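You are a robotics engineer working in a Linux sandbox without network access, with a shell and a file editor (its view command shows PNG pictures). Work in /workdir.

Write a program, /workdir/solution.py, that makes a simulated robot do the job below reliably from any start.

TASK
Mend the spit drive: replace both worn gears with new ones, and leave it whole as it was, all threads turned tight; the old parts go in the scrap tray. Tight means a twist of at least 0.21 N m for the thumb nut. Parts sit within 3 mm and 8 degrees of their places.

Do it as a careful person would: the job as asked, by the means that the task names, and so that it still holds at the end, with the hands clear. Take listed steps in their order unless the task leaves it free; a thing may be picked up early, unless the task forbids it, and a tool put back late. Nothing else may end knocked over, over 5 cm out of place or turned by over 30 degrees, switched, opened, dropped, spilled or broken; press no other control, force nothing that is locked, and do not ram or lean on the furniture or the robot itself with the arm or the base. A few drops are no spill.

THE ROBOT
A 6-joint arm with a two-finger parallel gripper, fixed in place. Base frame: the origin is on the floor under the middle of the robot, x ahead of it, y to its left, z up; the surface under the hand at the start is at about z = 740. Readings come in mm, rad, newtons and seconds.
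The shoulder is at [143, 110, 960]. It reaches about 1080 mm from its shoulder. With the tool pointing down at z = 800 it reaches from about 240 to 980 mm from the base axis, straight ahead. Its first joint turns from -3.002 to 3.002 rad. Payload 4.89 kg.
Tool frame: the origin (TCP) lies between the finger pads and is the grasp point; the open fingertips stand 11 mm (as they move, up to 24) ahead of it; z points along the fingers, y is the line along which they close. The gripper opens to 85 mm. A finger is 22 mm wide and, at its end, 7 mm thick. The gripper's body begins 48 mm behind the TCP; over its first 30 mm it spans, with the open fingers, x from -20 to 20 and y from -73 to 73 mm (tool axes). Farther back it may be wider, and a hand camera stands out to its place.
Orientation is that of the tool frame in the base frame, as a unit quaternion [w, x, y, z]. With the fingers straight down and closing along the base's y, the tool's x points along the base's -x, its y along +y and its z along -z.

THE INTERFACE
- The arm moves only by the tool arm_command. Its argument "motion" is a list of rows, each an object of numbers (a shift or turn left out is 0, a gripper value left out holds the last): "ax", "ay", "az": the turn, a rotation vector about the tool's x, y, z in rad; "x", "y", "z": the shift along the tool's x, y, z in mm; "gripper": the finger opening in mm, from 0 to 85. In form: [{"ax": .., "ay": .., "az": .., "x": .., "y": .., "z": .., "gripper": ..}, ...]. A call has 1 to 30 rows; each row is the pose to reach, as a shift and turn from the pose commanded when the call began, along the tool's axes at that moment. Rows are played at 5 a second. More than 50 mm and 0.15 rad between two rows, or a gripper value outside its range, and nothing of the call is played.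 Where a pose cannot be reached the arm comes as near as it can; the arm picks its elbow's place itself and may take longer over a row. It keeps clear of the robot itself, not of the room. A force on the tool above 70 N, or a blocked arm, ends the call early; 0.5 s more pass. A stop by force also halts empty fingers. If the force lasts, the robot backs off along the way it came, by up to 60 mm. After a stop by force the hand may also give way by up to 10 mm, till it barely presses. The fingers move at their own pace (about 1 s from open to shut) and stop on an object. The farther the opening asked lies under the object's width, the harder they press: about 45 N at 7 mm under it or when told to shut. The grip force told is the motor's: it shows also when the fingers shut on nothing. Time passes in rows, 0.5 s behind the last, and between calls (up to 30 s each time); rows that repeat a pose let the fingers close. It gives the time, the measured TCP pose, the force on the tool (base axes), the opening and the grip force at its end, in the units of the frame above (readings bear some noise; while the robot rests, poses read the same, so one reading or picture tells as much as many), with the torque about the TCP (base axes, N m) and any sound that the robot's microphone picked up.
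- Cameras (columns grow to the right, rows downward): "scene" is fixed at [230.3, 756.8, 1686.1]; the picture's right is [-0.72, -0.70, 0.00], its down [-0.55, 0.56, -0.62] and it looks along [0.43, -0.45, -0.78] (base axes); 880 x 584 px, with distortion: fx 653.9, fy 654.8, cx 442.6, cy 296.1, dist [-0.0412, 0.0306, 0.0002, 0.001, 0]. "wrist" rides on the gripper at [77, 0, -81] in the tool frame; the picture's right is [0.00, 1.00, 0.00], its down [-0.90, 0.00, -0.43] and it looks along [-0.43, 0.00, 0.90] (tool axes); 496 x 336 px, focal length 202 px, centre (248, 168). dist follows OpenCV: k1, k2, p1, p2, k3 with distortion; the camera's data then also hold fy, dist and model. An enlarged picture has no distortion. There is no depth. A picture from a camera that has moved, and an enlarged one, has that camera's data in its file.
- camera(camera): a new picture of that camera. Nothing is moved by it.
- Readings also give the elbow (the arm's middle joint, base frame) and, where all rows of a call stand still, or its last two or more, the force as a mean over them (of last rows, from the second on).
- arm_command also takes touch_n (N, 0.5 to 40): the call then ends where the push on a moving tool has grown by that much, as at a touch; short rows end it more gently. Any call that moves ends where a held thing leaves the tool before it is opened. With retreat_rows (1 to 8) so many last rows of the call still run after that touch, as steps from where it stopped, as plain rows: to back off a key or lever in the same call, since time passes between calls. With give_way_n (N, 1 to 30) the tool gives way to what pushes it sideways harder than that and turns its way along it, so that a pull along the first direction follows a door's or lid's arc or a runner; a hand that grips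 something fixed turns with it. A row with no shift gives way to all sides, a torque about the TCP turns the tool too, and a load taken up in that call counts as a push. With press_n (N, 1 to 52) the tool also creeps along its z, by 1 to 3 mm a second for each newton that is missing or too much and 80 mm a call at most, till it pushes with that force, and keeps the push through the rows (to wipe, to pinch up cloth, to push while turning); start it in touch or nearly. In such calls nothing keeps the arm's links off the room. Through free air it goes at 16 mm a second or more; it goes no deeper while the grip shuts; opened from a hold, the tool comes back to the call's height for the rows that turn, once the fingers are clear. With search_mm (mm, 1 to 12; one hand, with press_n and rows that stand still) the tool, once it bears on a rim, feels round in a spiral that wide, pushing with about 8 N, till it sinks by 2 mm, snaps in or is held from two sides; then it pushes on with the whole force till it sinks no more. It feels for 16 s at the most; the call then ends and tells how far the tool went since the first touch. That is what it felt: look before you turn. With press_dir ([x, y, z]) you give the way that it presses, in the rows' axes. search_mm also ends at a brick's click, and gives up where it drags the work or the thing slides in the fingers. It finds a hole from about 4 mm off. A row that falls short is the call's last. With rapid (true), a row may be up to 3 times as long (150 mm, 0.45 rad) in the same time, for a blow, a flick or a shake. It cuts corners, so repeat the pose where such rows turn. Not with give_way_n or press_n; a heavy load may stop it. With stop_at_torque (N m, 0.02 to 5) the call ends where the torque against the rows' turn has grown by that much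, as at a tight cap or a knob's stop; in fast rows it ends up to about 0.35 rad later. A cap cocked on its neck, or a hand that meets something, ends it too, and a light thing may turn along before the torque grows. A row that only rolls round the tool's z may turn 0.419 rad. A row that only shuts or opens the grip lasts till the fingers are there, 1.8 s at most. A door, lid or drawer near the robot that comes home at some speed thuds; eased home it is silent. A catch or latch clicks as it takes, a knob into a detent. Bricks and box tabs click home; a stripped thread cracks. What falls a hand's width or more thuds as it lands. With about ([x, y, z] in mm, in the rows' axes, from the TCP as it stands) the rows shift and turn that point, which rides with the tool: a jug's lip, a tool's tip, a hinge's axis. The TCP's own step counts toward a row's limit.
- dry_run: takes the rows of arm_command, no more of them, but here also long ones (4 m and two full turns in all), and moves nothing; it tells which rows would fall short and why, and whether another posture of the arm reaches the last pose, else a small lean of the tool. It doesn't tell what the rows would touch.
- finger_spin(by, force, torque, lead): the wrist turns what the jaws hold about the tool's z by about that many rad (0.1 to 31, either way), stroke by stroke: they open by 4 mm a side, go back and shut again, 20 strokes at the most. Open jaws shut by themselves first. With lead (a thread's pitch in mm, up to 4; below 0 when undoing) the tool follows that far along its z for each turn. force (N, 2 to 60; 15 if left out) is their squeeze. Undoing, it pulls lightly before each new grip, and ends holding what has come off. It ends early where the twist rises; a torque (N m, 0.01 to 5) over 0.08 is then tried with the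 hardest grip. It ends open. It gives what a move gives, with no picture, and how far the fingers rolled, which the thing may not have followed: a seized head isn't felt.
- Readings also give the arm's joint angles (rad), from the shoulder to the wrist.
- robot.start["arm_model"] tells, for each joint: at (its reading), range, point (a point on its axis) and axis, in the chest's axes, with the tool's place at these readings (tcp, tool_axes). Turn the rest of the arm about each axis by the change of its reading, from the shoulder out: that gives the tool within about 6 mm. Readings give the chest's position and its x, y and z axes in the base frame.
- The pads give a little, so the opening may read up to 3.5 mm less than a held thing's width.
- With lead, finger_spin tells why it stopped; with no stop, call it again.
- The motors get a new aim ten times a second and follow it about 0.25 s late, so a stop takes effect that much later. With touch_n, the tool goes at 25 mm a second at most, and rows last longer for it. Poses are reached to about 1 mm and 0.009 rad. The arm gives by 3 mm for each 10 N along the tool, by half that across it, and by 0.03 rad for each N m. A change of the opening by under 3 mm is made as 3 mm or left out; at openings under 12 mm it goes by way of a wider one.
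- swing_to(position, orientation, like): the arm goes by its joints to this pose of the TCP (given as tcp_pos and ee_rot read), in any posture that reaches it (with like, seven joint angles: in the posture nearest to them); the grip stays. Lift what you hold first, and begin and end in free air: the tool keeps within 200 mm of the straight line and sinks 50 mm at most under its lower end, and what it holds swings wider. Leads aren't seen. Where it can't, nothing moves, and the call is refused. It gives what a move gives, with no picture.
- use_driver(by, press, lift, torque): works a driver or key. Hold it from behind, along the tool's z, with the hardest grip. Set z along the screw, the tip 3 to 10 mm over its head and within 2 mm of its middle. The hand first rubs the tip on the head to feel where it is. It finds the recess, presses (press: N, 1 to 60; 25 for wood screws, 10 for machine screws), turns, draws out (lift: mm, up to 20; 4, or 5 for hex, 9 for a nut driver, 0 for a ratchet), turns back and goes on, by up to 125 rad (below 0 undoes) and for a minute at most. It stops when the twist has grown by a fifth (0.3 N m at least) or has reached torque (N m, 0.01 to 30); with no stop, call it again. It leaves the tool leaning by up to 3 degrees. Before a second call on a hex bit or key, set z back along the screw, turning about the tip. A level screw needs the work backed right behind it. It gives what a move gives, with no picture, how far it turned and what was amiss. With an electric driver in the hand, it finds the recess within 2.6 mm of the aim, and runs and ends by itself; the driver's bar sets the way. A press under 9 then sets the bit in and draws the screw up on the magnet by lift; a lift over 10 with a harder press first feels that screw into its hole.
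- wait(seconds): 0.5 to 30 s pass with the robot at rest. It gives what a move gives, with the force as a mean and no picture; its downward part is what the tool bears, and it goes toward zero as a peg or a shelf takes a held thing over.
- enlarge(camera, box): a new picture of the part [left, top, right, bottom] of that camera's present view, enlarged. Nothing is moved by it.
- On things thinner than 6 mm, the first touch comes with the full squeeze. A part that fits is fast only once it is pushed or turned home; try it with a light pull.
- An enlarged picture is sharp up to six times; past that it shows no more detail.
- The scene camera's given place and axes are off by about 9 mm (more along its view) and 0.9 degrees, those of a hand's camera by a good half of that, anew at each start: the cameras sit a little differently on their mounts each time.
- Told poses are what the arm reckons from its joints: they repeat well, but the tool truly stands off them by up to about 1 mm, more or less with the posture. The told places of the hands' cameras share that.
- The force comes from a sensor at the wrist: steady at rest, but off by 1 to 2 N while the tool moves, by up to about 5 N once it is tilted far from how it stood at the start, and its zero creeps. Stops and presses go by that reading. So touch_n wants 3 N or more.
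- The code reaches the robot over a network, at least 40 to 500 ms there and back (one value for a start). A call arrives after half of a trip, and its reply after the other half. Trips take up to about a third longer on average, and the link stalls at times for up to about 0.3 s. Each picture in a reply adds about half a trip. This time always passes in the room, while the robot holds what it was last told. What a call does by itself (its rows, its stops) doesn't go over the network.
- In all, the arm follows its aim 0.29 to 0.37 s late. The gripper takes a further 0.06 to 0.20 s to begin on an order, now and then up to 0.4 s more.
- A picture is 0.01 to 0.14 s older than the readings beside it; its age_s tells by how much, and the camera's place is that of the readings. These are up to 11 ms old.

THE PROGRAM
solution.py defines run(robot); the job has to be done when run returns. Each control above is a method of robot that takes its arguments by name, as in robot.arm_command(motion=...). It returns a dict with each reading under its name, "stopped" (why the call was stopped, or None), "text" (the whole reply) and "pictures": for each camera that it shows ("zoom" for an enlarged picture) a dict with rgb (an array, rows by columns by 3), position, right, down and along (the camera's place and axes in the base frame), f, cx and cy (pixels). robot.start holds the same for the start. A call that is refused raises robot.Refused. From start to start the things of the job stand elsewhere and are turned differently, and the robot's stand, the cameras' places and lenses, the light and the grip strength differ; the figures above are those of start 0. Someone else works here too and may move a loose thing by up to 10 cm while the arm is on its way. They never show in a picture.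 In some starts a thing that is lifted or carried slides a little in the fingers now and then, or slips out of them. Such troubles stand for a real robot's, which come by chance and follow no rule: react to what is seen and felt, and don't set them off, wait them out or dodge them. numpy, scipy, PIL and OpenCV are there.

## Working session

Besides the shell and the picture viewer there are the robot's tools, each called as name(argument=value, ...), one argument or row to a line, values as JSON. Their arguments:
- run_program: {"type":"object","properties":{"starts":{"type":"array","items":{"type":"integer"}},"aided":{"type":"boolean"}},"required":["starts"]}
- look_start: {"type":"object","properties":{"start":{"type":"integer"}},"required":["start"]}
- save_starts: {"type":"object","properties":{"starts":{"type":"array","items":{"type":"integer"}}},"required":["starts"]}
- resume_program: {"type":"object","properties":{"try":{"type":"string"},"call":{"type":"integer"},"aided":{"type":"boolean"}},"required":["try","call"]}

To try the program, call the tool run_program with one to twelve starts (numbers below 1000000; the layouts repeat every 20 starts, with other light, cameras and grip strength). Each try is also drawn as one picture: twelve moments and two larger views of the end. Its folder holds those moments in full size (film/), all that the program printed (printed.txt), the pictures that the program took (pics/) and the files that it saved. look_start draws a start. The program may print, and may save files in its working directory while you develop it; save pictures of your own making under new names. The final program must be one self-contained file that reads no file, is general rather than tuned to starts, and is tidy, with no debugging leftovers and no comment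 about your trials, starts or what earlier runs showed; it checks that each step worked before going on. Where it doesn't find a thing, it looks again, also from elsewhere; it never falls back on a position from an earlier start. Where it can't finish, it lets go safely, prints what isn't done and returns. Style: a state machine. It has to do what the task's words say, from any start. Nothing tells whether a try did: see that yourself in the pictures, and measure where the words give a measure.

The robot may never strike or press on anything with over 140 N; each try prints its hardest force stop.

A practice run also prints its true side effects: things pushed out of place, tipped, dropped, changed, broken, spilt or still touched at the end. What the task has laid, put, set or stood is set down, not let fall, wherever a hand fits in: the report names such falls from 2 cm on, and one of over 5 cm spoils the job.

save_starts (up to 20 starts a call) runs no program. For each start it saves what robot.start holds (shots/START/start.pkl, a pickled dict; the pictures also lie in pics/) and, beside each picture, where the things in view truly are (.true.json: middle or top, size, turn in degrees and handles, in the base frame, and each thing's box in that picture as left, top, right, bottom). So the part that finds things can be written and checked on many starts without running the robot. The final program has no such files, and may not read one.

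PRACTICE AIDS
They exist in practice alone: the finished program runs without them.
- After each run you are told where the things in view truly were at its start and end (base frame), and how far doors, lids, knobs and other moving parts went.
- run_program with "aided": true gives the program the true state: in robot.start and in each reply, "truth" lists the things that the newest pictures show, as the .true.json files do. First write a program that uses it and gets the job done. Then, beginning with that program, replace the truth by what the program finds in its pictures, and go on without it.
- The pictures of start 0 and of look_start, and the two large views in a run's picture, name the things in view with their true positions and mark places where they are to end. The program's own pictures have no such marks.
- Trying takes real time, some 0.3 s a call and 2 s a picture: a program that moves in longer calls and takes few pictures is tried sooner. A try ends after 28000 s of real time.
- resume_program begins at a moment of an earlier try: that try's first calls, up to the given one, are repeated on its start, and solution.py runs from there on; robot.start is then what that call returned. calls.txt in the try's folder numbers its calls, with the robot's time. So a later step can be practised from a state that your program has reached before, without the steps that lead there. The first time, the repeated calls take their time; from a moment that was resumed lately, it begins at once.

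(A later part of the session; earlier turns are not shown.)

```bash
cd /workdir && cat src/a_geo.py src/b_parts.py
```

```text
"""Mend the spit drive: open it, swap both worn idler gears for new ones, close it again.

Lengths are in mm and angles in degrees unless a name says otherwise. Parts are found by
fitting edge models to the pictures; the job itself is the state machine in class Job.
"""
import functools
import itertools
from dataclasses import dataclass, field
from enum import Enum

import cv2
import numpy as np
from scipy.optimize import least_squares
from scipy.spatial.transform import Rotation


class Setback(Exception):
    """A step did not work; its state is begun afresh."""


# ---------------------------------------------------------------------------- geometry

UP = np.array([0.0, 0.0, 1.0])


class Pose:
    """A rigid placement: origin p and rotation matrix R."""

    def __init__(self, p=(0, 0, 0), R=np.eye(3)):
        self.p, self.R = np.array(p, float), np.array(R, float)

    def __call__(self, points):
        return np.asarray(points, float) @ self.R.T + self.p

    def __matmul__(self, other):
        return Pose(self(other.p), self.R @ other.R)

    def inverse(self):
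        return Pose(-self.R.T @ self.p, self.R.T)

    def shifted(self, x=0, y=0, z=0):
        return Pose(self.p + (x, y, z), self.R)

    def at_height(self, z):
        return Pose((*self.p[:2], z), self.R)

    def nudged(self, step):
        """Shifted by step[:3] and turned about its origin by the rotation vector step[3:]."""
        return Pose(self.p + step[:3], Rotation.from_rotvec(step[3:]).as_matrix() @ self.R)

    def level(self):
        return at(*self.p, yaw=self.yaw)

    @property
    def yaw(self):
        return heading(self.R[:, 0])

    @property
    def tilt(self):
        return angle_between(self.R[2], UP)


def at(x=0, y=0, z=0, yaw=0, pitch=0, roll=0):
    return Pose((x, y, z), Rotation.from_euler("ZYX", (yaw, pitch, roll), degrees=True).as_matrix())


def angle_between(a, b):
    return np.degrees(np.arctan2(np.linalg.norm(np.cross(a, b), axis=-1), (np.multiply(a, b)).sum(axis=-1)))


def heading(vector):
    return np.degrees(np.arctan2(vector[1], vector[0]))


def wrap(angle, period=360):
    return (angle + period / 2) % period - period / 2


def apart(a, b):
    """Level distance between two poses."""
    return np.linalg.norm(a.p[:2] - b.p[:2])


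def unit(vectors):
    return vectors / np.maximum(np.linalg.norm(vectors, axis=-1, keepdims=True), 1e-9)


def turn_between(start, end):
    """The shortest rotation that takes one direction to another."""
    axis = unit(np.cross(start, end) + (1e-7, 0, 0))
    return Rotation.from_rotvec(angle_between(start, end) * axis, degrees=True).as_matrix()


def ring(radius, corners=24, x=0, y=0, phase=0):
    angles = np.radians(phase + np.arange(corners) * 360 / corners)
    return np.column_stack([x + radius * np.cos(angles), y + radius * np.sin(angles)])


def rectangle(length, width, x=0, y=0):
    return np.array([(1, 1), (-1, 1), (-1, -1), (1, -1)]) * (length / 2, width / 2) + (x, y)


def lifted(polygon, z):
    return np.column_stack([polygon, np.full(len(polygon), float(z))])


class Solid:
    """A convex body, kept as the half-spaces normals . x <= offsets."""

    def __init__(self, normals, offsets):
        self.normals, self.offsets = normals, offsets

    def placed(self, pose):
        normals = self.normals @ pose.R.T
        return Solid(normals, self.offsets + normals @ pose.p)

    def distance(self, points):
        return (points @ self.normals.T - self.offsets).max(axis=-1)

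    def hides(self, points, eye, skin=0.25):
        """For each point, whether the body lies between it and the eye."""
        depth = self.offsets - skin - points @ self.normals.T
        rate = (eye - points) @ self.normals.T
        share = depth / np.where(np.abs(rate) < 1e-9, 1e-9, rate)
        enter = np.where(rate < 0, share, 0).max(axis=1)
        leave = np.where(rate >= 0, share, 1).min(axis=1)
        return np.maximum(enter, 0) < np.minimum(leave, 1)


def prism(polygon, bottom, top):
    """The upright body over a convex, anticlockwise polygon."""
    sides = unit(np.roll(polygon, -1, axis=0) - polygon)[:, ::-1] * (1, -1)
    normals = np.vstack([lifted(sides, 0), (0, 0, 1), (0, 0, -1)])
    return Solid(normals, np.r_[(sides * polygon).sum(axis=1), top, -bottom])


def box(length, width, thick, floor, top):
    """The floor and the four walls of an open box."""
    sides = [rectangle(length, thick, y=side * (width - thick) / 2) for side in (1, -1)]
    ends = [rectangle(thick, width, x=side * (length - thick) / 2) for side in (1, -1)]
    return [prism(rectangle(length, width), 0, floor)] + [prism(wall, 0, top) for wall in sides + ends]


def placed(solids, pose):
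    return [solid.placed(pose) for solid in solids]


def clearance(points, solids):
    return min((solid.distance(points).min() for solid in solids), default=np.inf)


def disc(radius, step):
    """The level grid points within a radius."""
    ticks = np.arange(-np.ceil(radius / step), np.ceil(radius / step) + 1) * step
    points = np.stack(np.meshgrid(ticks, ticks), axis=-1).reshape(-1, 2)
    return lifted(points[np.linalg.norm(points, axis=1) <= radius + step], 0)


def outline(polygon, z, pieces=1, closed=True):
    """Samples (point, direction) along a level polygon, so many to a side."""
    corners = lifted(polygon, z)
    starts, ends = (corners, np.roll(corners, -1, axis=0)) if closed else (corners[:-1], corners[1:])
    shares = (np.arange(pieces) + 0.5) / pieces
    return np.vstack([np.hstack([starts + s * (ends - starts), unit(ends - starts)]) for s in shares])


def circle(radius, z, count=24, x=0, y=0):
    return outline(ring(radius / np.cos(np.pi / count), count, x, y), z)


def uprights(polygon, bottom, top):
    """Samples along the upright lines over some level points."""
    count = max(1, round((top - bottom) / 3.5))
    heights = bottom + (top - bottom) * (np.arange(count) + 0.5) / count
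    return np.array([(x, y, z, 0, 0, 1) for x, y in polygon for z in heights])


def moved(samples, pose):
    return np.hstack([pose(samples[:, :3]), samples[:, 3:] @ pose.R.T])


# ---------------------------------------------------------------------------- the parts

TABLE = 740                 # height of the table top, until it has been felt

# Places in the drive's frame: origin on the table under its middle, x toward the crank.
SPITS = (63, -21, -105)
PINS = (21, -63)
STUDS = (154, -154)
CRANK_SHAFT = 105
RIB = 21
GEAR_SEAT, COVER_SEAT, NUT_SEAT, THREAD_START, CRANK_SEAT = 8, 34, 37, 44, 48
PITCH = 1.15                # of the studs' thread
TRAY_FLOOR = 4
CRANK_REST = 16             # set down, the crank tips onto the end of its arm by this much


@dataclass
class Model:
    """What a thing looks like and how it is held, in a frame at the middle of its foot."""
    edges: np.ndarray           # samples (point, direction) of its edges
    probes: list                # (colour, points) that show on it
    solids: list                # its bulk
    rounds: list = ()           # (y, radius, bottom, top) of its round bodies
    period: float = 360         # the turn after which it looks the same
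    grip: tuple = (0, 0, 0)     # where the fingertips end when they hold it upright
    round: bool = False         # whether it can be gripped from any side
    holds: list = ()            # (middle, width, headings) of the ways to pinch it, the usual one first
    rests: list = ()            # (up, regrips to go, leeway) of its stable attitudes, the upright one first
    middle: np.ndarray = field(init=False)
    radius: float = field(init=False)
    surface: np.ndarray = field(init=False)     # points all over it
    surround: np.ndarray = field(init=False)    # points just outside it

    def __post_init__(self):
        points = self.edges[:, :3]
        self.middle = (points.min(axis=0) + points.max(axis=0)) / 2
        self.radius = np.linalg.norm((points - self.middle)[:, :2], axis=1).max()
        self.surface = points[::max(1, len(points) // 100)]
        ways = lifted(ring(1, 16), 0)
        self.surround = points[(points @ ways.T).argmax(axis=0)] + ways * (8 + self.radius / 10)

    @property
    def width(self):
        return self.holds[0][1]

    @property
    def upright(self):
        return self.rests[0][0]

    def seen_from(self, eye):
        """The edge samples that show from a point in the model's frame, with the outlines of its round bodies."""
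        edges = [self.edges]
        for y, radius, bottom, top in self.rounds:
            aside = np.degrees(np.arccos(radius / max(np.hypot(eye[0], eye[1] - y), radius)))
            flanks = [ring(radius, 1, 0, y, heading(eye[:2] - (0, y)) + side * aside)[0] for side in (1, -1)]
            edges.append(uprights(flanks, bottom, top))
        edges = np.vstack(edges)
        edges = edges[np.abs((unit(eye - edges[:, :3]) * edges[:, 3:]).sum(axis=1)) < 0.8]
        for solid in self.solids:
            edges = edges[~solid.hides(edges[:, :3], eye)]
        return edges

    def aspects(self):
        """Directions from which the thing looks different."""
        return [tipped(angle, toward) for angle in range(0, 181, 15) for toward in
                np.linspace(0, self.period, 1 + int(np.sin(np.radians(angle)) * (2.5 if self.round else 23)), endpoint=False)]

    def alike(self, a, b):
        """Whether two poses are much the same, apart from a round thing's turn about its axis."""
        axes = [2] if self.round else [1, 2]
        return np.linalg.norm(a(self.middle) - b(self.middle)) < 6 and (a.R * b.R).sum(axis=0)[axes].min() > 0.97

    def turned(self, pose, R):
        """The pose turned about the thing's middle."""
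        return Pose(pose(self.middle), R @ pose.R) @ Pose(-self.middle)

    def nearest_rest(self, pose):
        return max(self.rests, key=lambda rest: rest[0] @ pose.R[2])

    def lowest(self, pose):
        return pose(self.edges[:, :3])[:, 2].min()


def toothed(teeth, root, z):
    """Edge samples round a gear's teeth at one height."""
    flank = np.array([(root, 1.9), (root + 3.75, 1.86), (root + 6.35, 0.7)])
    next_root = at(yaw=360 / teeth)((root, -1.9, 0))[:2]
    tooth = outline(np.vstack([flank * (1, -1), flank[::-1], next_root]), z, closed=False)
    return np.vstack([moved(tooth, at(yaw=k * 360 / teeth)) for k in range(teeth)])


def tipped(angle, toward=0):
    """The direction that lies so far off z."""
    return at(yaw=toward, pitch=angle).R[:, 2]


def idler_model(colour, across):
    tooth = prism(np.array([(10, -1.9), (18, -1.9), (20.6, -0.7), (20.6, 0.7), (18, 1.9), (10, 1.9)]), 0, 10)
    edges = [toothed(12, 14.25, 10), toothed(12, 14.25, 0), uprights(ring(20.6, 12), 0, 10),
             circle(8, 24), circle(4.2, 24, 16), circle(4.2, 0, 16)]
    between_teeth = range(15, 360, 30)
    return Model(np.vstack(edges), [(colour, lifted(np.vstack([ring(12, 12), ring(17, 12)]), 7))],
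                 [prism(ring(8, 12), 9, 24), prism(ring(14.25, 12), 0, 10)]
                 + [tooth.placed(at(yaw=30 * k)) for k in range(12)],
                 rounds=[(0, 8, 10, 24)], period=30, grip=(0, 0, 12.6), round=True,
                 holds=[((0, 0, 18), 15.4, between_teeth), ((0, 0, 5), across, between_teeth)],
                 rests=[(tipped(0), 0, 51), (tipped(180), 2, 0)]
                 + [(tipped(angle, toward), regrips, 0) for angle, regrips in ((90, 1), (131, 2)) for toward in between_teeth])


def spit_model():
    return Model(np.vstack([toothed(16, 20.25, 10), circle(7.5, 45)]), [("brass", lifted(ring(16, 12), 10))],
                 [prism(ring(9, 12), 9, 43.5)], period=22.5, grip=(0, 0, 34), round=True,
                 holds=[((0, 0, 40), 17.5, (0,))])


def nut_model():
    rim, flats = ring(15.05, 12), range(15, 360, 30)
    edges = [outline(rim, 16, 3), outline(rim, 5, 3), circle(4.3, 16, 16), circle(8, 0), circle(4.3, 0, 16)]
    return Model(np.vstack(edges), [("black", lifted(ring(10, 12), 12))], [prism(rim, 5, 16), prism(ring(8, 12), 0, 6)],
                 rounds=[(0, 14.8, 5, 16), (0, 8, 0, 5)], period=30, grip=(0, 0, 3), round=True,
                 holds=[((0, 0, 10.5), 28.8, flats)],
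                 rests=[(tipped(0), 0, 25), (tipped(180), 2, 25)] + [(tipped(90, toward), 1, 12) for toward in flats])


def crank_model():
    arm = [outline(np.array(side), z, pieces, closed=False) for z in (13, 16.5) for side, pieces in
           (([(6.6, -11), (6.6, -56)], 14), ([(-6.6, -11), (-6.6, -56)], 14), ([(6.6, -56), (-6.6, -56)], 3))]
    edges = [circle(11.5, 18), circle(11.9, 0), circle(6, 0, 12), circle(6, 52.7, 12, y=-48), circle(8.9, 49.7, 20, y=-48)]
    return Model(np.vstack(edges + arm),
                 [("grey", np.vstack([lifted(ring(6, 8), 15), [(0, y, 15) for y in (-16, -20, -24)]]))],
                 [prism(ring(11.5, 12), 0, 18), prism(ring(8.9, 12, y=-48), 16, 49.7), prism(ring(6, 8, y=-48), 49, 52.7),
                  prism(rectangle(13.2, 50, y=-31), 13, 16.5)],
                 rounds=[(0, 11.9, 0, 18), (-48, 8.9, 17, 50)], grip=(0, 0, 2.6),
                 holds=[((0, 0, 8), 24, range(0, 360, 30)), ((0, -48, 36), 17.6, range(0, 360, 30))],
                 rests=[(tipped(CRANK_REST, 90), 0, 20), (tipped(90, 4), 1, 15), (tipped(90, 176), 1, 15), (tipped(147, -90), 2, 5)])


def plate_edges(z):
    sides = outline(rectangle(340, 80.2), z, 40)
    ends = np.abs(sides[:, 4]) > 0.5
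    return np.vstack([sides[~ends], sides[ends][::3], outline(rectangle(8.3, 41.4, RIB), z + 22.3, 4)])


def plate_probes(z):
    spots = [(x, y) for x in range(-150, 151, 25) for y in (-30, 30) if y > 0 or 0 < x < 80]
    return "red", lifted(np.array(spots), z)


def cover_model():
    holes = [circle(10, 3, 16, x) for x in SPITS + (CRANK_SHAFT,)] + [circle(5, 3, 12, x) for x in STUDS]
    return Model(np.vstack([plate_edges(3)] + holes), [plate_probes(3)],
                 [prism(rectangle(10, 43, RIB), 3, 25), prism(rectangle(340, 80), 0, 3)],
                 grip=(RIB, 0, 5), holds=[((RIB, 0, 15), 10, (0, 180))], rests=[(tipped(0), 0, 10)])


def drive_model():
    """The closed drive."""
    tops = [circle(7.5, 53, 16, x) for x in SPITS] + [outline(rectangle(6.5, 6.5, x), 53, 3) for x in SPITS]
    nuts = [outline(ring(15.05, 12, x), 53, 2) for x in STUDS]
    return Model(np.vstack([plate_edges(37)] + tops + nuts),
                 [plate_probes(37), ("brass", lifted(np.vstack([ring(5.8, 4, x) for x in SPITS]), 53)),
                  ("black", lifted(np.vstack([ring(9, 4, x) for x in STUDS]), 53))],
                 [prism(ring(15, 12, x), 37, 52.5) for x in STUDS] + [prism(rectangle(26, 70, 111, -22), 48, 101)])


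def tray_model():
    rims = np.vstack([outline(rectangle(130.5, 100.5), 28, 20), outline(rectangle(126, 96), 29, 10)])
    straight = (np.abs(rims[:, 0]) < 56) | (np.abs(rims[:, 1]) < 41)
    floor = np.array([(x, y) for x in range(-48, 49, 16) for y in (-30, 30)] + [(0, 0)])
    return Model(rims[straight], [("grey", lifted(floor, 15))], [], period=180)


def leaflet_model():
    """The instruction card, which leans back toward y."""
    face = at(z=132.3, roll=63)
    paper = np.array([(x, y) for x in range(-200, 201, 50) for y in (-138, -46, 46, 138)])
    return Model(moved(outline(rectangle(421, 297), 0, 24), face), [("grey", face(lifted(paper, 0)))], [])


NEW_GEAR, WORN_GEAR, SPIT_GEAR = idler_model("white", 40.2), idler_model("brown", 36.5), spit_model()
NUT, CRANK, COVER, DRIVE = nut_model(), crank_model(), cover_model(), drive_model()
TRAY, LEAFLET = tray_model(), leaflet_model()

# The room that the larger things take up, roughly and in detail.
DRIVE_BULK = [prism(rectangle(340, 80), 0, 37), prism(rectangle(320, 22), 0, 60), prism(rectangle(390, 24), 0, 7)]
DRIVE_DETAIL = box(340, 80, 3, 5, 34) + DRIVE_BULK[2:] + [
    prism(ring(radius, 12, x), 0, top) for places, radius, top in
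    ((SPITS, 26, 18), (SPITS, 9, 53), ((CRANK_SHAFT,), 20, 18), ((CRANK_SHAFT,), 9, 48), ((CRANK_SHAFT,), 6, 58),
     (STUDS, 8, 34), (STUDS, 4, 55), (PINS, 3.5, 22)) for x in places]
GEAR_BULK = [prism(ring(21.5, 12), 0, 10), prism(ring(8.5, 8), 0, 24)]
TRAY_BULK, TRAY_DETAIL = [prism(rectangle(131, 101), 0, 30)], box(131, 101, 3, TRAY_FLOOR, 30)
LEAFLET_BULK = [prism(np.array([(-68, 0), (128, 0), (73, 268), (66, 268)]), -211, 211).placed(at(yaw=90, roll=90))]


@dataclass(eq=False)
class Part:
    """A loose thing and what is known of it."""
    name: str
    model: Model
    pose: Pose
    seat: Pose = None       # its place in the drive
    grip: Pose = None       # its pose in the tool frame, while it is held
    width: float = 0        # how wide it is where it is held
    off: bool = False       # whether it has been moved from its place in the drive
    aside: bool = False     # whether it has been laid aside
    lost: bool = False      # whether it has to be looked for
    done: bool = False      # whether it is where it has to end
```

```bash
cd /workdir && cat src/c_view.py
```

```text
# ---------------------------------------------------------------------------- vision

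FLAT = (30, 30, 0, 0, 0, 30)       # how far a fit may move x, y, z and turn about them
UPRIGHT = (30, 30, 30, 0, 0, 30)
FREE = (10, 10, 10, 10, 10, 20)
LOOSE = (20, 20, 20, 25, 25, 25)


@dataclass
class Sighting:
    pose: Pose
    fit: float      # share of the edges in view that the picture bears out
    shown: float    # share of the model's edges that are in view

    def good(self, fit=0.6, shown=0.3):
        return self.fit >= fit and self.shown >= shown

    @property
    def worth(self):
        """What it explains of the picture, less what it claims in vain."""
        return (self.fit - 0.4) * np.sqrt(self.shown)


def sample(image, pixels):
    """The image at pixels (..., 2), zero outside."""
    flat = pixels.reshape(-1, 2).astype(np.float32)
    grid = np.zeros((-(-len(flat) // 1024) * 1024, 2), np.float32)
    grid[:len(flat)] = flat
    values = cv2.remap(image, grid.reshape(-1, 1024, 2), None, cv2.INTER_LINEAR)
    return values.reshape(len(grid), -1)[:len(flat)].reshape(pixels.shape[:-1] + image.shape[2:])


def some(rows, count):
    return rows[np.random.default_rng(0).permutation(len(rows))[:count]]


def alignment(doubled, along):
    """How well doubled edge directions of a picture agree with a model's, as a mean over its samples."""
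    u, v = np.moveaxis(along, -1, 0)
    return (doubled[..., 0] * (u * u - v * v) + doubled[..., 1] * 2 * u * v).mean(axis=-1)


def told_pose(picture):
    axes = np.column_stack([picture["right"], picture["down"], picture["along"]])
    return Pose(picture["position"], Rotation.from_matrix(axes).as_matrix())


class View:
    """A picture with its camera. mount corrects the camera's told pose, in its own axes."""

    def __init__(self, picture, mount=Pose(), wood=None, blinds=()):
        self.told = told_pose(picture)
        self.camera = self.told @ mount
        self.focal = np.array([picture["f"], picture.get("fy", picture["f"])])
        self.centre = np.array([picture["cx"], picture["cy"]]) - 0.5
        self.dist = np.asarray(picture.get("dist", np.zeros(5)), float)
        self.size = np.array(picture["rgb"].shape[1::-1])
        self.blinds = list(blinds)      # bodies that are known to block the view
        self.tool = None                # where the hand was, if the camera rides on it
        image = cv2.GaussianBlur(picture["rgb"].astype(np.float32), (0, 0), 0.7)
        self.slope_x = cv2.Sobel(image, cv2.CV_32F, 1, 0, scale=1 / 8)
        self.slope_y = cv2.Sobel(image, cv2.CV_32F, 0, 1, scale=1 / 8)
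        red, green, blue = np.log(image + 4).transpose(2, 0, 1)
        self.tones = np.dstack([red - blue, red + blue - 2 * green, np.log(image.mean(axis=2) + 4)])
        self.wood = self.usual_wood() if wood is None else wood
        self.colours = self.sort_colours()

    def usual_wood(self):
        """Warmth, hue and lightness of the table top, the largest brown thing in the picture."""
        warmth, hue, light = self.tones.transpose(2, 0, 1)
        brown = (warmth > 0.33) & (warmth < 1.1) & (np.abs(hue) < 0.25) & (light > 4.2)
        return np.median(self.tones[brown], axis=0) if brown.any() else np.array([0.55, 0, 4.8])

    def sort_colours(self):
        warmth, hue, light = self.tones.transpose(2, 0, 1)
        warmth, hue = warmth - self.wood[0], hue - self.wood[1]
        wood = (np.abs(warmth) < 0.22) & (np.abs(hue) < 0.16) & (light > 3.9)
        shaded, lit = sorted((self.wood[2], np.median(light[wood]) if wood.mean() > 0.05 else self.wood[2]))
        grey = (warmth < -0.22) & (np.abs(hue) < 0.3)
        masks = {"wood": wood, "grey": grey, "white": grey & (light > shaded - 0.2), "red": hue > 0.28,
                 "black": (light < lit - 0.3) & (warmth < -0.1) & (hue < 0.4),
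                 "brass": (hue < -0.22) & (warmth > 0),
                 "brown": (warmth > -0.25) & (warmth < 0.45) & (np.abs(hue - 0.05) < 0.25) & (light < lit - 0.25)}
        return {name: mask.astype(np.float32) for name, mask in masks.items()}

    def project(self, points, camera=None):
        local = (camera or self.camera).inverse()(points)
        flat = local[..., :2] / np.maximum(local[..., 2:], 1)
        if self.dist.any():
            k1, k2, p1, p2, k3 = self.dist[:5]
            x, y = np.moveaxis(np.clip(flat, -1.5, 1.5), -1, 0)
            r2 = x * x + y * y
            bend = 1 + r2 * (k1 + r2 * (k2 + r2 * k3))
            flat = np.stack([x * bend + 2 * p1 * x * y + p2 * (r2 + 2 * x * x),
                             y * bend + 2 * p2 * x * y + p1 * (r2 + 2 * y * y)], axis=-1)
        return flat * self.focal + self.centre

    def grain(self, point):
        """Pixels to the millimetre at a point."""
        return self.focal[0] / max(self.camera.inverse()(point)[2], 1)

    def shows(self, points, margin=3):
        pixels = self.project(points)
        shown = ((pixels > margin) & (pixels < self.size - 1 - margin)).all(axis=1)
        for solid in self.blinds:
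            shown &= ~solid.hides(points, self.camera.p)
        return shown

    def has(self, colour, points):
        return sample(self.colours[colour], self.project(points))

    def match(self, model, pose, reach):
        """Pairs the model's visible edge samples with picture edges at most reach pixels off.

        Gives the samples' points, the edges' normals, the pixels found and the number in view.
        """
        edges = model.seen_from(pose.inverse()(self.camera.p))
        edges = edges[self.shows(pose(edges[:, :3]))]
        if not len(edges):
            return np.zeros((0, 3)), np.zeros((0, 2)), np.zeros((0, 2)), 0
        pixels = self.project(pose(edges[:, :3]))
        along = unit(self.project(pose(edges[:, :3] + 0.1 * edges[:, 3:])) - pixels)
        normals = along[:, ::-1] * (1, -1)
        steps = np.arange(-np.ceil(reach) - 1, np.ceil(reach) + 2)
        probes = pixels[:, None] + steps[:, None] * normals[:, None]
        slopes = np.stack([sample(self.slope_x, probes), sample(self.slope_y, probes)], axis=-1)
        across = np.linalg.norm(np.einsum("nscd,nd->nsc", slopes, normals), axis=-1)
        lengthwise = np.linalg.norm(np.einsum("nscd,nd->nsc", slopes, along), axis=-1)
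        before, middle, after = across[:, :-2], across[:, 1:-1], across[:, 2:]
        peak = (middle >= before) & (middle > after) & (middle > 4) & (middle > 1.5 * lengthwise[:, 1:-1])
        worth = peak * middle / (middle + 15) * np.exp(-(steps[1:-1] / reach) ** 2)
        best = (np.arange(len(edges)), worth.argmax(axis=1))
        bend = np.minimum((before - 2 * middle + after)[best], -1e-6)
        offsets = steps[1:-1][best[1]] + 0.5 * (before - after)[best] / bend
        hit = worth[best] > 0
        return edges[hit, :3], normals[hit], (pixels + offsets[:, None] * normals)[hit], len(edges)

    def edge_directions(self, blur):
        """Per pixel, the doubled direction of the edges nearby; shorter where they are faint or mixed."""
        xx, yy, xy = (cv2.GaussianBlur((a * b).sum(axis=2), (0, 0), blur) for a, b in
                      ((self.slope_x,) * 2, (self.slope_y,) * 2, (self.slope_x, self.slope_y)))
        return np.dstack([yy - xx, -2 * xy]) / (xx + yy + 40)[..., None]

    def colour_agreement(self, model, pose, shifts):
        """How well the model's colours show on it, and its main colour does not show round it."""
        if not model.probes:
            return np.ones(len(shifts))
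        on = np.mean([self.has(colour, shifts[:, None] + pose(points)).mean(axis=1) for colour, points in model.probes], axis=0)
        return on - 0.6 * self.has(model.probes[0][0], shifts[:, None] + pose(model.surround)).mean(axis=1)

    def search(self, model, around, span, step, swing=180, keep=3):
        """The likeliest poses on a level grid about a pose, turned by up to swing either way."""
        shifts = disc(span, step)
        if model.probes:
            colour, points = model.probes[0]
            core = around(lifted(ring(9, 6), points[:, 2].mean()))
            shifts = shifts[self.has(colour, shifts[:, None] + core).mean(axis=1) > 0.15]
        if not len(shifts):
            return []
        directions = self.edge_directions(max(0.8, 0.45 * step * self.grain(around.p)))
        edges = some(model.edges, 140)
        swing, notch = min(swing, model.period / 2), np.degrees(1.2 * step / model.radius)
        found = []
        for turn in np.linspace(-swing, swing, 1 + 2 * int(np.ceil(swing / notch))):
            pose = Pose(around.p, at(yaw=turn).R @ around.R)
            agreement = self.colour_agreement(model, pose, shifts)
            likely = np.argsort(-agreement)[:800]
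            likely = likely[agreement[likely] > 0.25]
            if not len(likely):
                continue
            points = shifts[likely, None] + pose(edges[:, :3])
            pixels = self.project(points)
            along = unit(self.project(points + 0.1 * edges[:, 3:] @ pose.R.T) - pixels)
            scores = alignment(sample(directions, pixels), along) + agreement[likely]
            found += [(scores[i], pose, shifts[likely[i]]) for i in np.argsort(-scores)[:40 * keep]]
        best = []
        for _, pose, shift in sorted(found, key=lambda entry: -entry[0]):
            if all(np.linalg.norm(pose.p + shift - other.p) > max(2.5 * step, min(0.2 * span, model.radius)) for other in best):
                best.append(pose.shifted(*shift))
            if len(best) == keep:
                break
        return best

    def search_attitudes(self, model, point, span, keep=24):
        """The likeliest poses, any way up, of a thing whose middle lies within span of the line of sight to a point."""
        step = 1.2 + model.radius / 30
        facing, distance = turn_between(UP, self.camera.p - point), np.linalg.norm(self.camera.p - point)
        shifts = disc(span, step) @ facing.T
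        slides = self.project(point + shifts) - self.project(point)
        directions = self.edge_directions(max(0.8, 0.45 * step * self.grain(point)))
        (colour, probes), found = model.probes[0], []
        tint = cv2.GaussianBlur(self.colours[colour], (0, 0), max(0.8, self.grain(point)))
        spins = [facing @ at(yaw=spin).R for spin in np.arange(0, 360, np.degrees(1.5 * step / model.radius))]
        for way in model.aspects():
            edges = model.seen_from(model.middle + distance * way)
            count, edges, turned = len(edges), some(edges, 90), turn_between(way, UP)
            for spin in spins:
                pose = Pose(point, spin @ turned) @ Pose(-model.middle)
                agreement = sample(tint, slides[:, None] + self.project(pose(probes))).mean(axis=1)
                likely = np.argsort(-agreement)[:150]
                likely = likely[agreement[likely] > 0.3]
                if len(likely):
                    pixels = self.project(pose(edges[:, :3]))
                    along = unit(self.project(pose(edges[:, :3] + 0.1 * edges[:, 3:])) - pixels)
                    scores = alignment(sample(directions, slides[likely, None] + pixels), along) * np.sqrt(count / 150)
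                    scores += 0.3 * agreement[likely]
                    found.append((scores.max(), pose.shifted(*shifts[likely[scores.argmax()]])))
        best = []
        for _, pose in sorted(found, key=lambda entry: -entry[0]):
            if not any(model.alike(pose, other) for other in best):
                best.append(pose)
            if len(best) == keep:
                break
        return best

    def search_cover(self, yaw):
        """The poses of the cover, not turned round from a heading, that put its corners on those of the largest red patch."""
        patches, _ = cv2.findContours(self.colours["red"].astype(np.uint8), cv2.RETR_EXTERNAL, cv2.CHAIN_APPROX_SIMPLE)
        hull = cv2.convexHull(max(patches, key=cv2.contourArea)) if patches else []
        if len(hull) < 4:
            return []
        corners = (cv2.approxPolyN(hull, 4).reshape(-1, 2)[::-1] - self.centre) / self.focal
        poses = []
        for first in range(4):
            _, turns, shifts, _ = cv2.solvePnPGeneric(lifted(rectangle(340, 80), 0), np.roll(corners, first, axis=0),
                                                      np.eye(3), None, flags=cv2.SOLVEPNP_IPPE)
            poses += [self.camera @ Pose(shift.ravel(), cv2.Rodrigues(turn)[0]) @ at(z=-3) for turn, shift in zip(turns, shifts)]
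        return [pose for pose in poses if abs(wrap(pose.yaw - yaw)) < 90]

    def colour_shares(self, model, pose):
        """For each of the model's colours, the share of its places in view that show it."""
        shares = [self.has(colour, pose(points))[self.shows(pose(points))] for colour, points in model.probes]
        return [share.mean() for share in shares if len(share)] or [1]


def refine(views, model, start, freedom=FLAT, reach=2.0):
    """Fits the model's pose to the edges in the views, from a start up to reach mm off."""
    give = np.r_[freedom[:3], np.radians(freedom[3:])]
    free = np.flatnonzero(give)
    total = np.zeros(6)
    for scale in (1, 1, 0.6, 0.6, 0.35, 0.2, 0.2):
        pose = start.nudged(total)
        rows, errors = [np.diag(1 / give[free])], [-total[free] / give[free]]
        for view in views:
            pixel_reach = max(2.0, scale * reach * view.grain(pose.p))
            points, normals, found, _ = view.match(model, pose, pixel_reach)
            error = ((found - view.project(pose(points))) * normals).sum(axis=1)
            weight = 0.7 / np.sqrt(1 + (error / (0.35 * pixel_reach)) ** 2) ** 2
            slopes = [((view.project(start.nudged(total + 1e-3 * np.eye(6)[k])(points))
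                        - view.project(pose(points))) * normals).sum(axis=1) / 1e-3 for k in free]
            rows.append(np.column_stack(slopes) * weight[:, None])
            errors.append(error * weight)
        total[free] += np.linalg.lstsq(np.vstack(rows), np.concatenate(errors), rcond=None)[0]
    return judge(views, model, start.nudged(total))


def judge(views, model, pose, slack=0.3):
    """How well the views bear out the model's edges, to within slack mm."""
    borne_out = in_view = 0
    for view in views:
        pixel_slack = max(0.9, slack * view.grain(pose.p))
        points, normals, found, count = view.match(model, pose, 2 * pixel_slack)
        borne_out += (np.abs(((found - view.project(pose(points))) * normals).sum(axis=1)) < pixel_slack).sum()
        in_view += count
    return Sighting(pose, borne_out / max(in_view, 1), in_view / len(model.edges) / len(views))


def sightings(view, model, around, span, step, swing=180, freedom=FLAT, keep=3):
    """Fitted poses of the model within span of a pose, with its colours in place; the best first."""
    fitted, fine = [], min(step, 1 + model.radius / 60)
    for pose in view.search(model, around, span, step, swing, keep):
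        if step > 1.5 * fine:
            pose, = view.search(model, pose, 1.5 * step, fine, np.degrees(2 * step / model.radius), 1) or [pose]
        fitted.append(refine([view], model, pose, freedom, 1.5 * fine))
    return sorted((seen for seen in fitted if view.colour_shares(model, seen.pose)[0] > 0.55), key=lambda seen: -seen.fit)


def distinct(model, seen, count):
    """The worthiest sightings that differ from one another."""
    best = []
    for one in sorted(seen, key=lambda one: -one.worth):
        if len(best) < count and not any(model.alike(one.pose, other.pose) for other in best):
            best.append(one)
    return best


def fit_anyhow(views, model, guesses, table):
    """The best fit to two views, above the table, of poses that were guessed from the first view alone."""
    starts = []
    for guess in guesses:
        ray = unit(guess(model.middle) - views[0].camera.p)
        depths = [guess.shifted(*depth * ray) for depth in range(-36, 37, 3)]
        starts += sorted(depths, key=lambda pose: -judge(views[1:], model, pose, 1.2).fit)[:2]
        settled = model.turned(guess, turn_between(guess.R @ model.nearest_rest(guess)[0], UP))
        starts.append(settled.shifted(*ray * (table - model.lowest(settled)) / ray[2]))
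    best, chance = Sighting(guesses[0], 0, 0), np.random.default_rng(0)
    for index in range(len(starts) + 25):
        start = starts[index] if index < len(starts) else model.turned(
            best.pose, Rotation.from_rotvec(chance.normal(0, 3.5 / model.radius, 3)).as_matrix())
        seen = refine(views, model, start, LOOSE, 3)
        if seen.worth > best.worth and model.lowest(seen.pose) > table - 3.5:
            best = seen
    return best


def fit_drive(view, around, span, depths):
    """The best fit of the closed drive near a pose, tried at several depths for a camera that is not yet calibrated."""
    ray = unit(view.camera.p - around.p)
    starts = [pose for depth in depths for pose in view.search(DRIVE, around.shifted(*depth * ray), span, 2.5, 3, keep=2)]
    return max((refine([view], DRIVE, pose, (20, 20, 20, 2, 2, 3), 3) for pose in starts),
               key=lambda seen: seen.fit, default=Sighting(around, 0, 0))


def sight_drive(view, around, span):
    """The closed drive in a picture from afar, told from its reverse by the shafts' places; or None."""
    for pose in view.search(DRIVE, around, span, 6):
        ways = [fit_drive(view, pose @ at(yaw=turn), 14, range(-20, 21, 10)) for turn in (0, 180)]
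        best = max(ways, key=lambda way: way.fit + np.mean(view.colour_shares(DRIVE, way.pose)))
        if best.good(0.55, 0.4) and np.mean(view.colour_shares(DRIVE, best.pose)) > 0.6:
            return best.pose
    return None


def calibrate(views, drive):
    """The wrist camera's mount and the drive's pose that best explain the views; the height is given."""
    fits = [fit_drive(view, drive, 22, range(-16, 17, 4)) for view in views]
    if not all(seen.good(0.5, 0.15) for seen in fits):
        raise Setback("the drive does not show in a close picture")
    poses = [seen.pose for seen in fits]

    def unpack(values):
        return Pose().nudged(values[:6]), drive.nudged(np.r_[values[6:8], 0, 0, 0, values[8]])

    def errors(values):
        mount, pose = unpack(values)
        return np.concatenate([((found - view.project(pose(points), view.told @ mount)) * normals).sum(axis=1)
                               for view, (points, normals, found, _) in zip(views, matches)])

    values = np.zeros(9)
    for _ in range(3):
        matches = [view.match(DRIVE, pose, 2.5) for view, pose in zip(views, poses)]
        values = least_squares(errors, values, loss="soft_l1", f_scale=0.4, x_scale=[1] * 3 + [0.005] * 3 + [1, 1, 0.005]).x
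        mount, pose = unpack(values)
        poses = [pose] * len(views)
        for view in views:
            view.camera = view.told @ mount
    if np.median(np.abs(errors(values))) > 0.7:
        raise Setback("the pictures of the drive do not agree")
    return mount, pose
```

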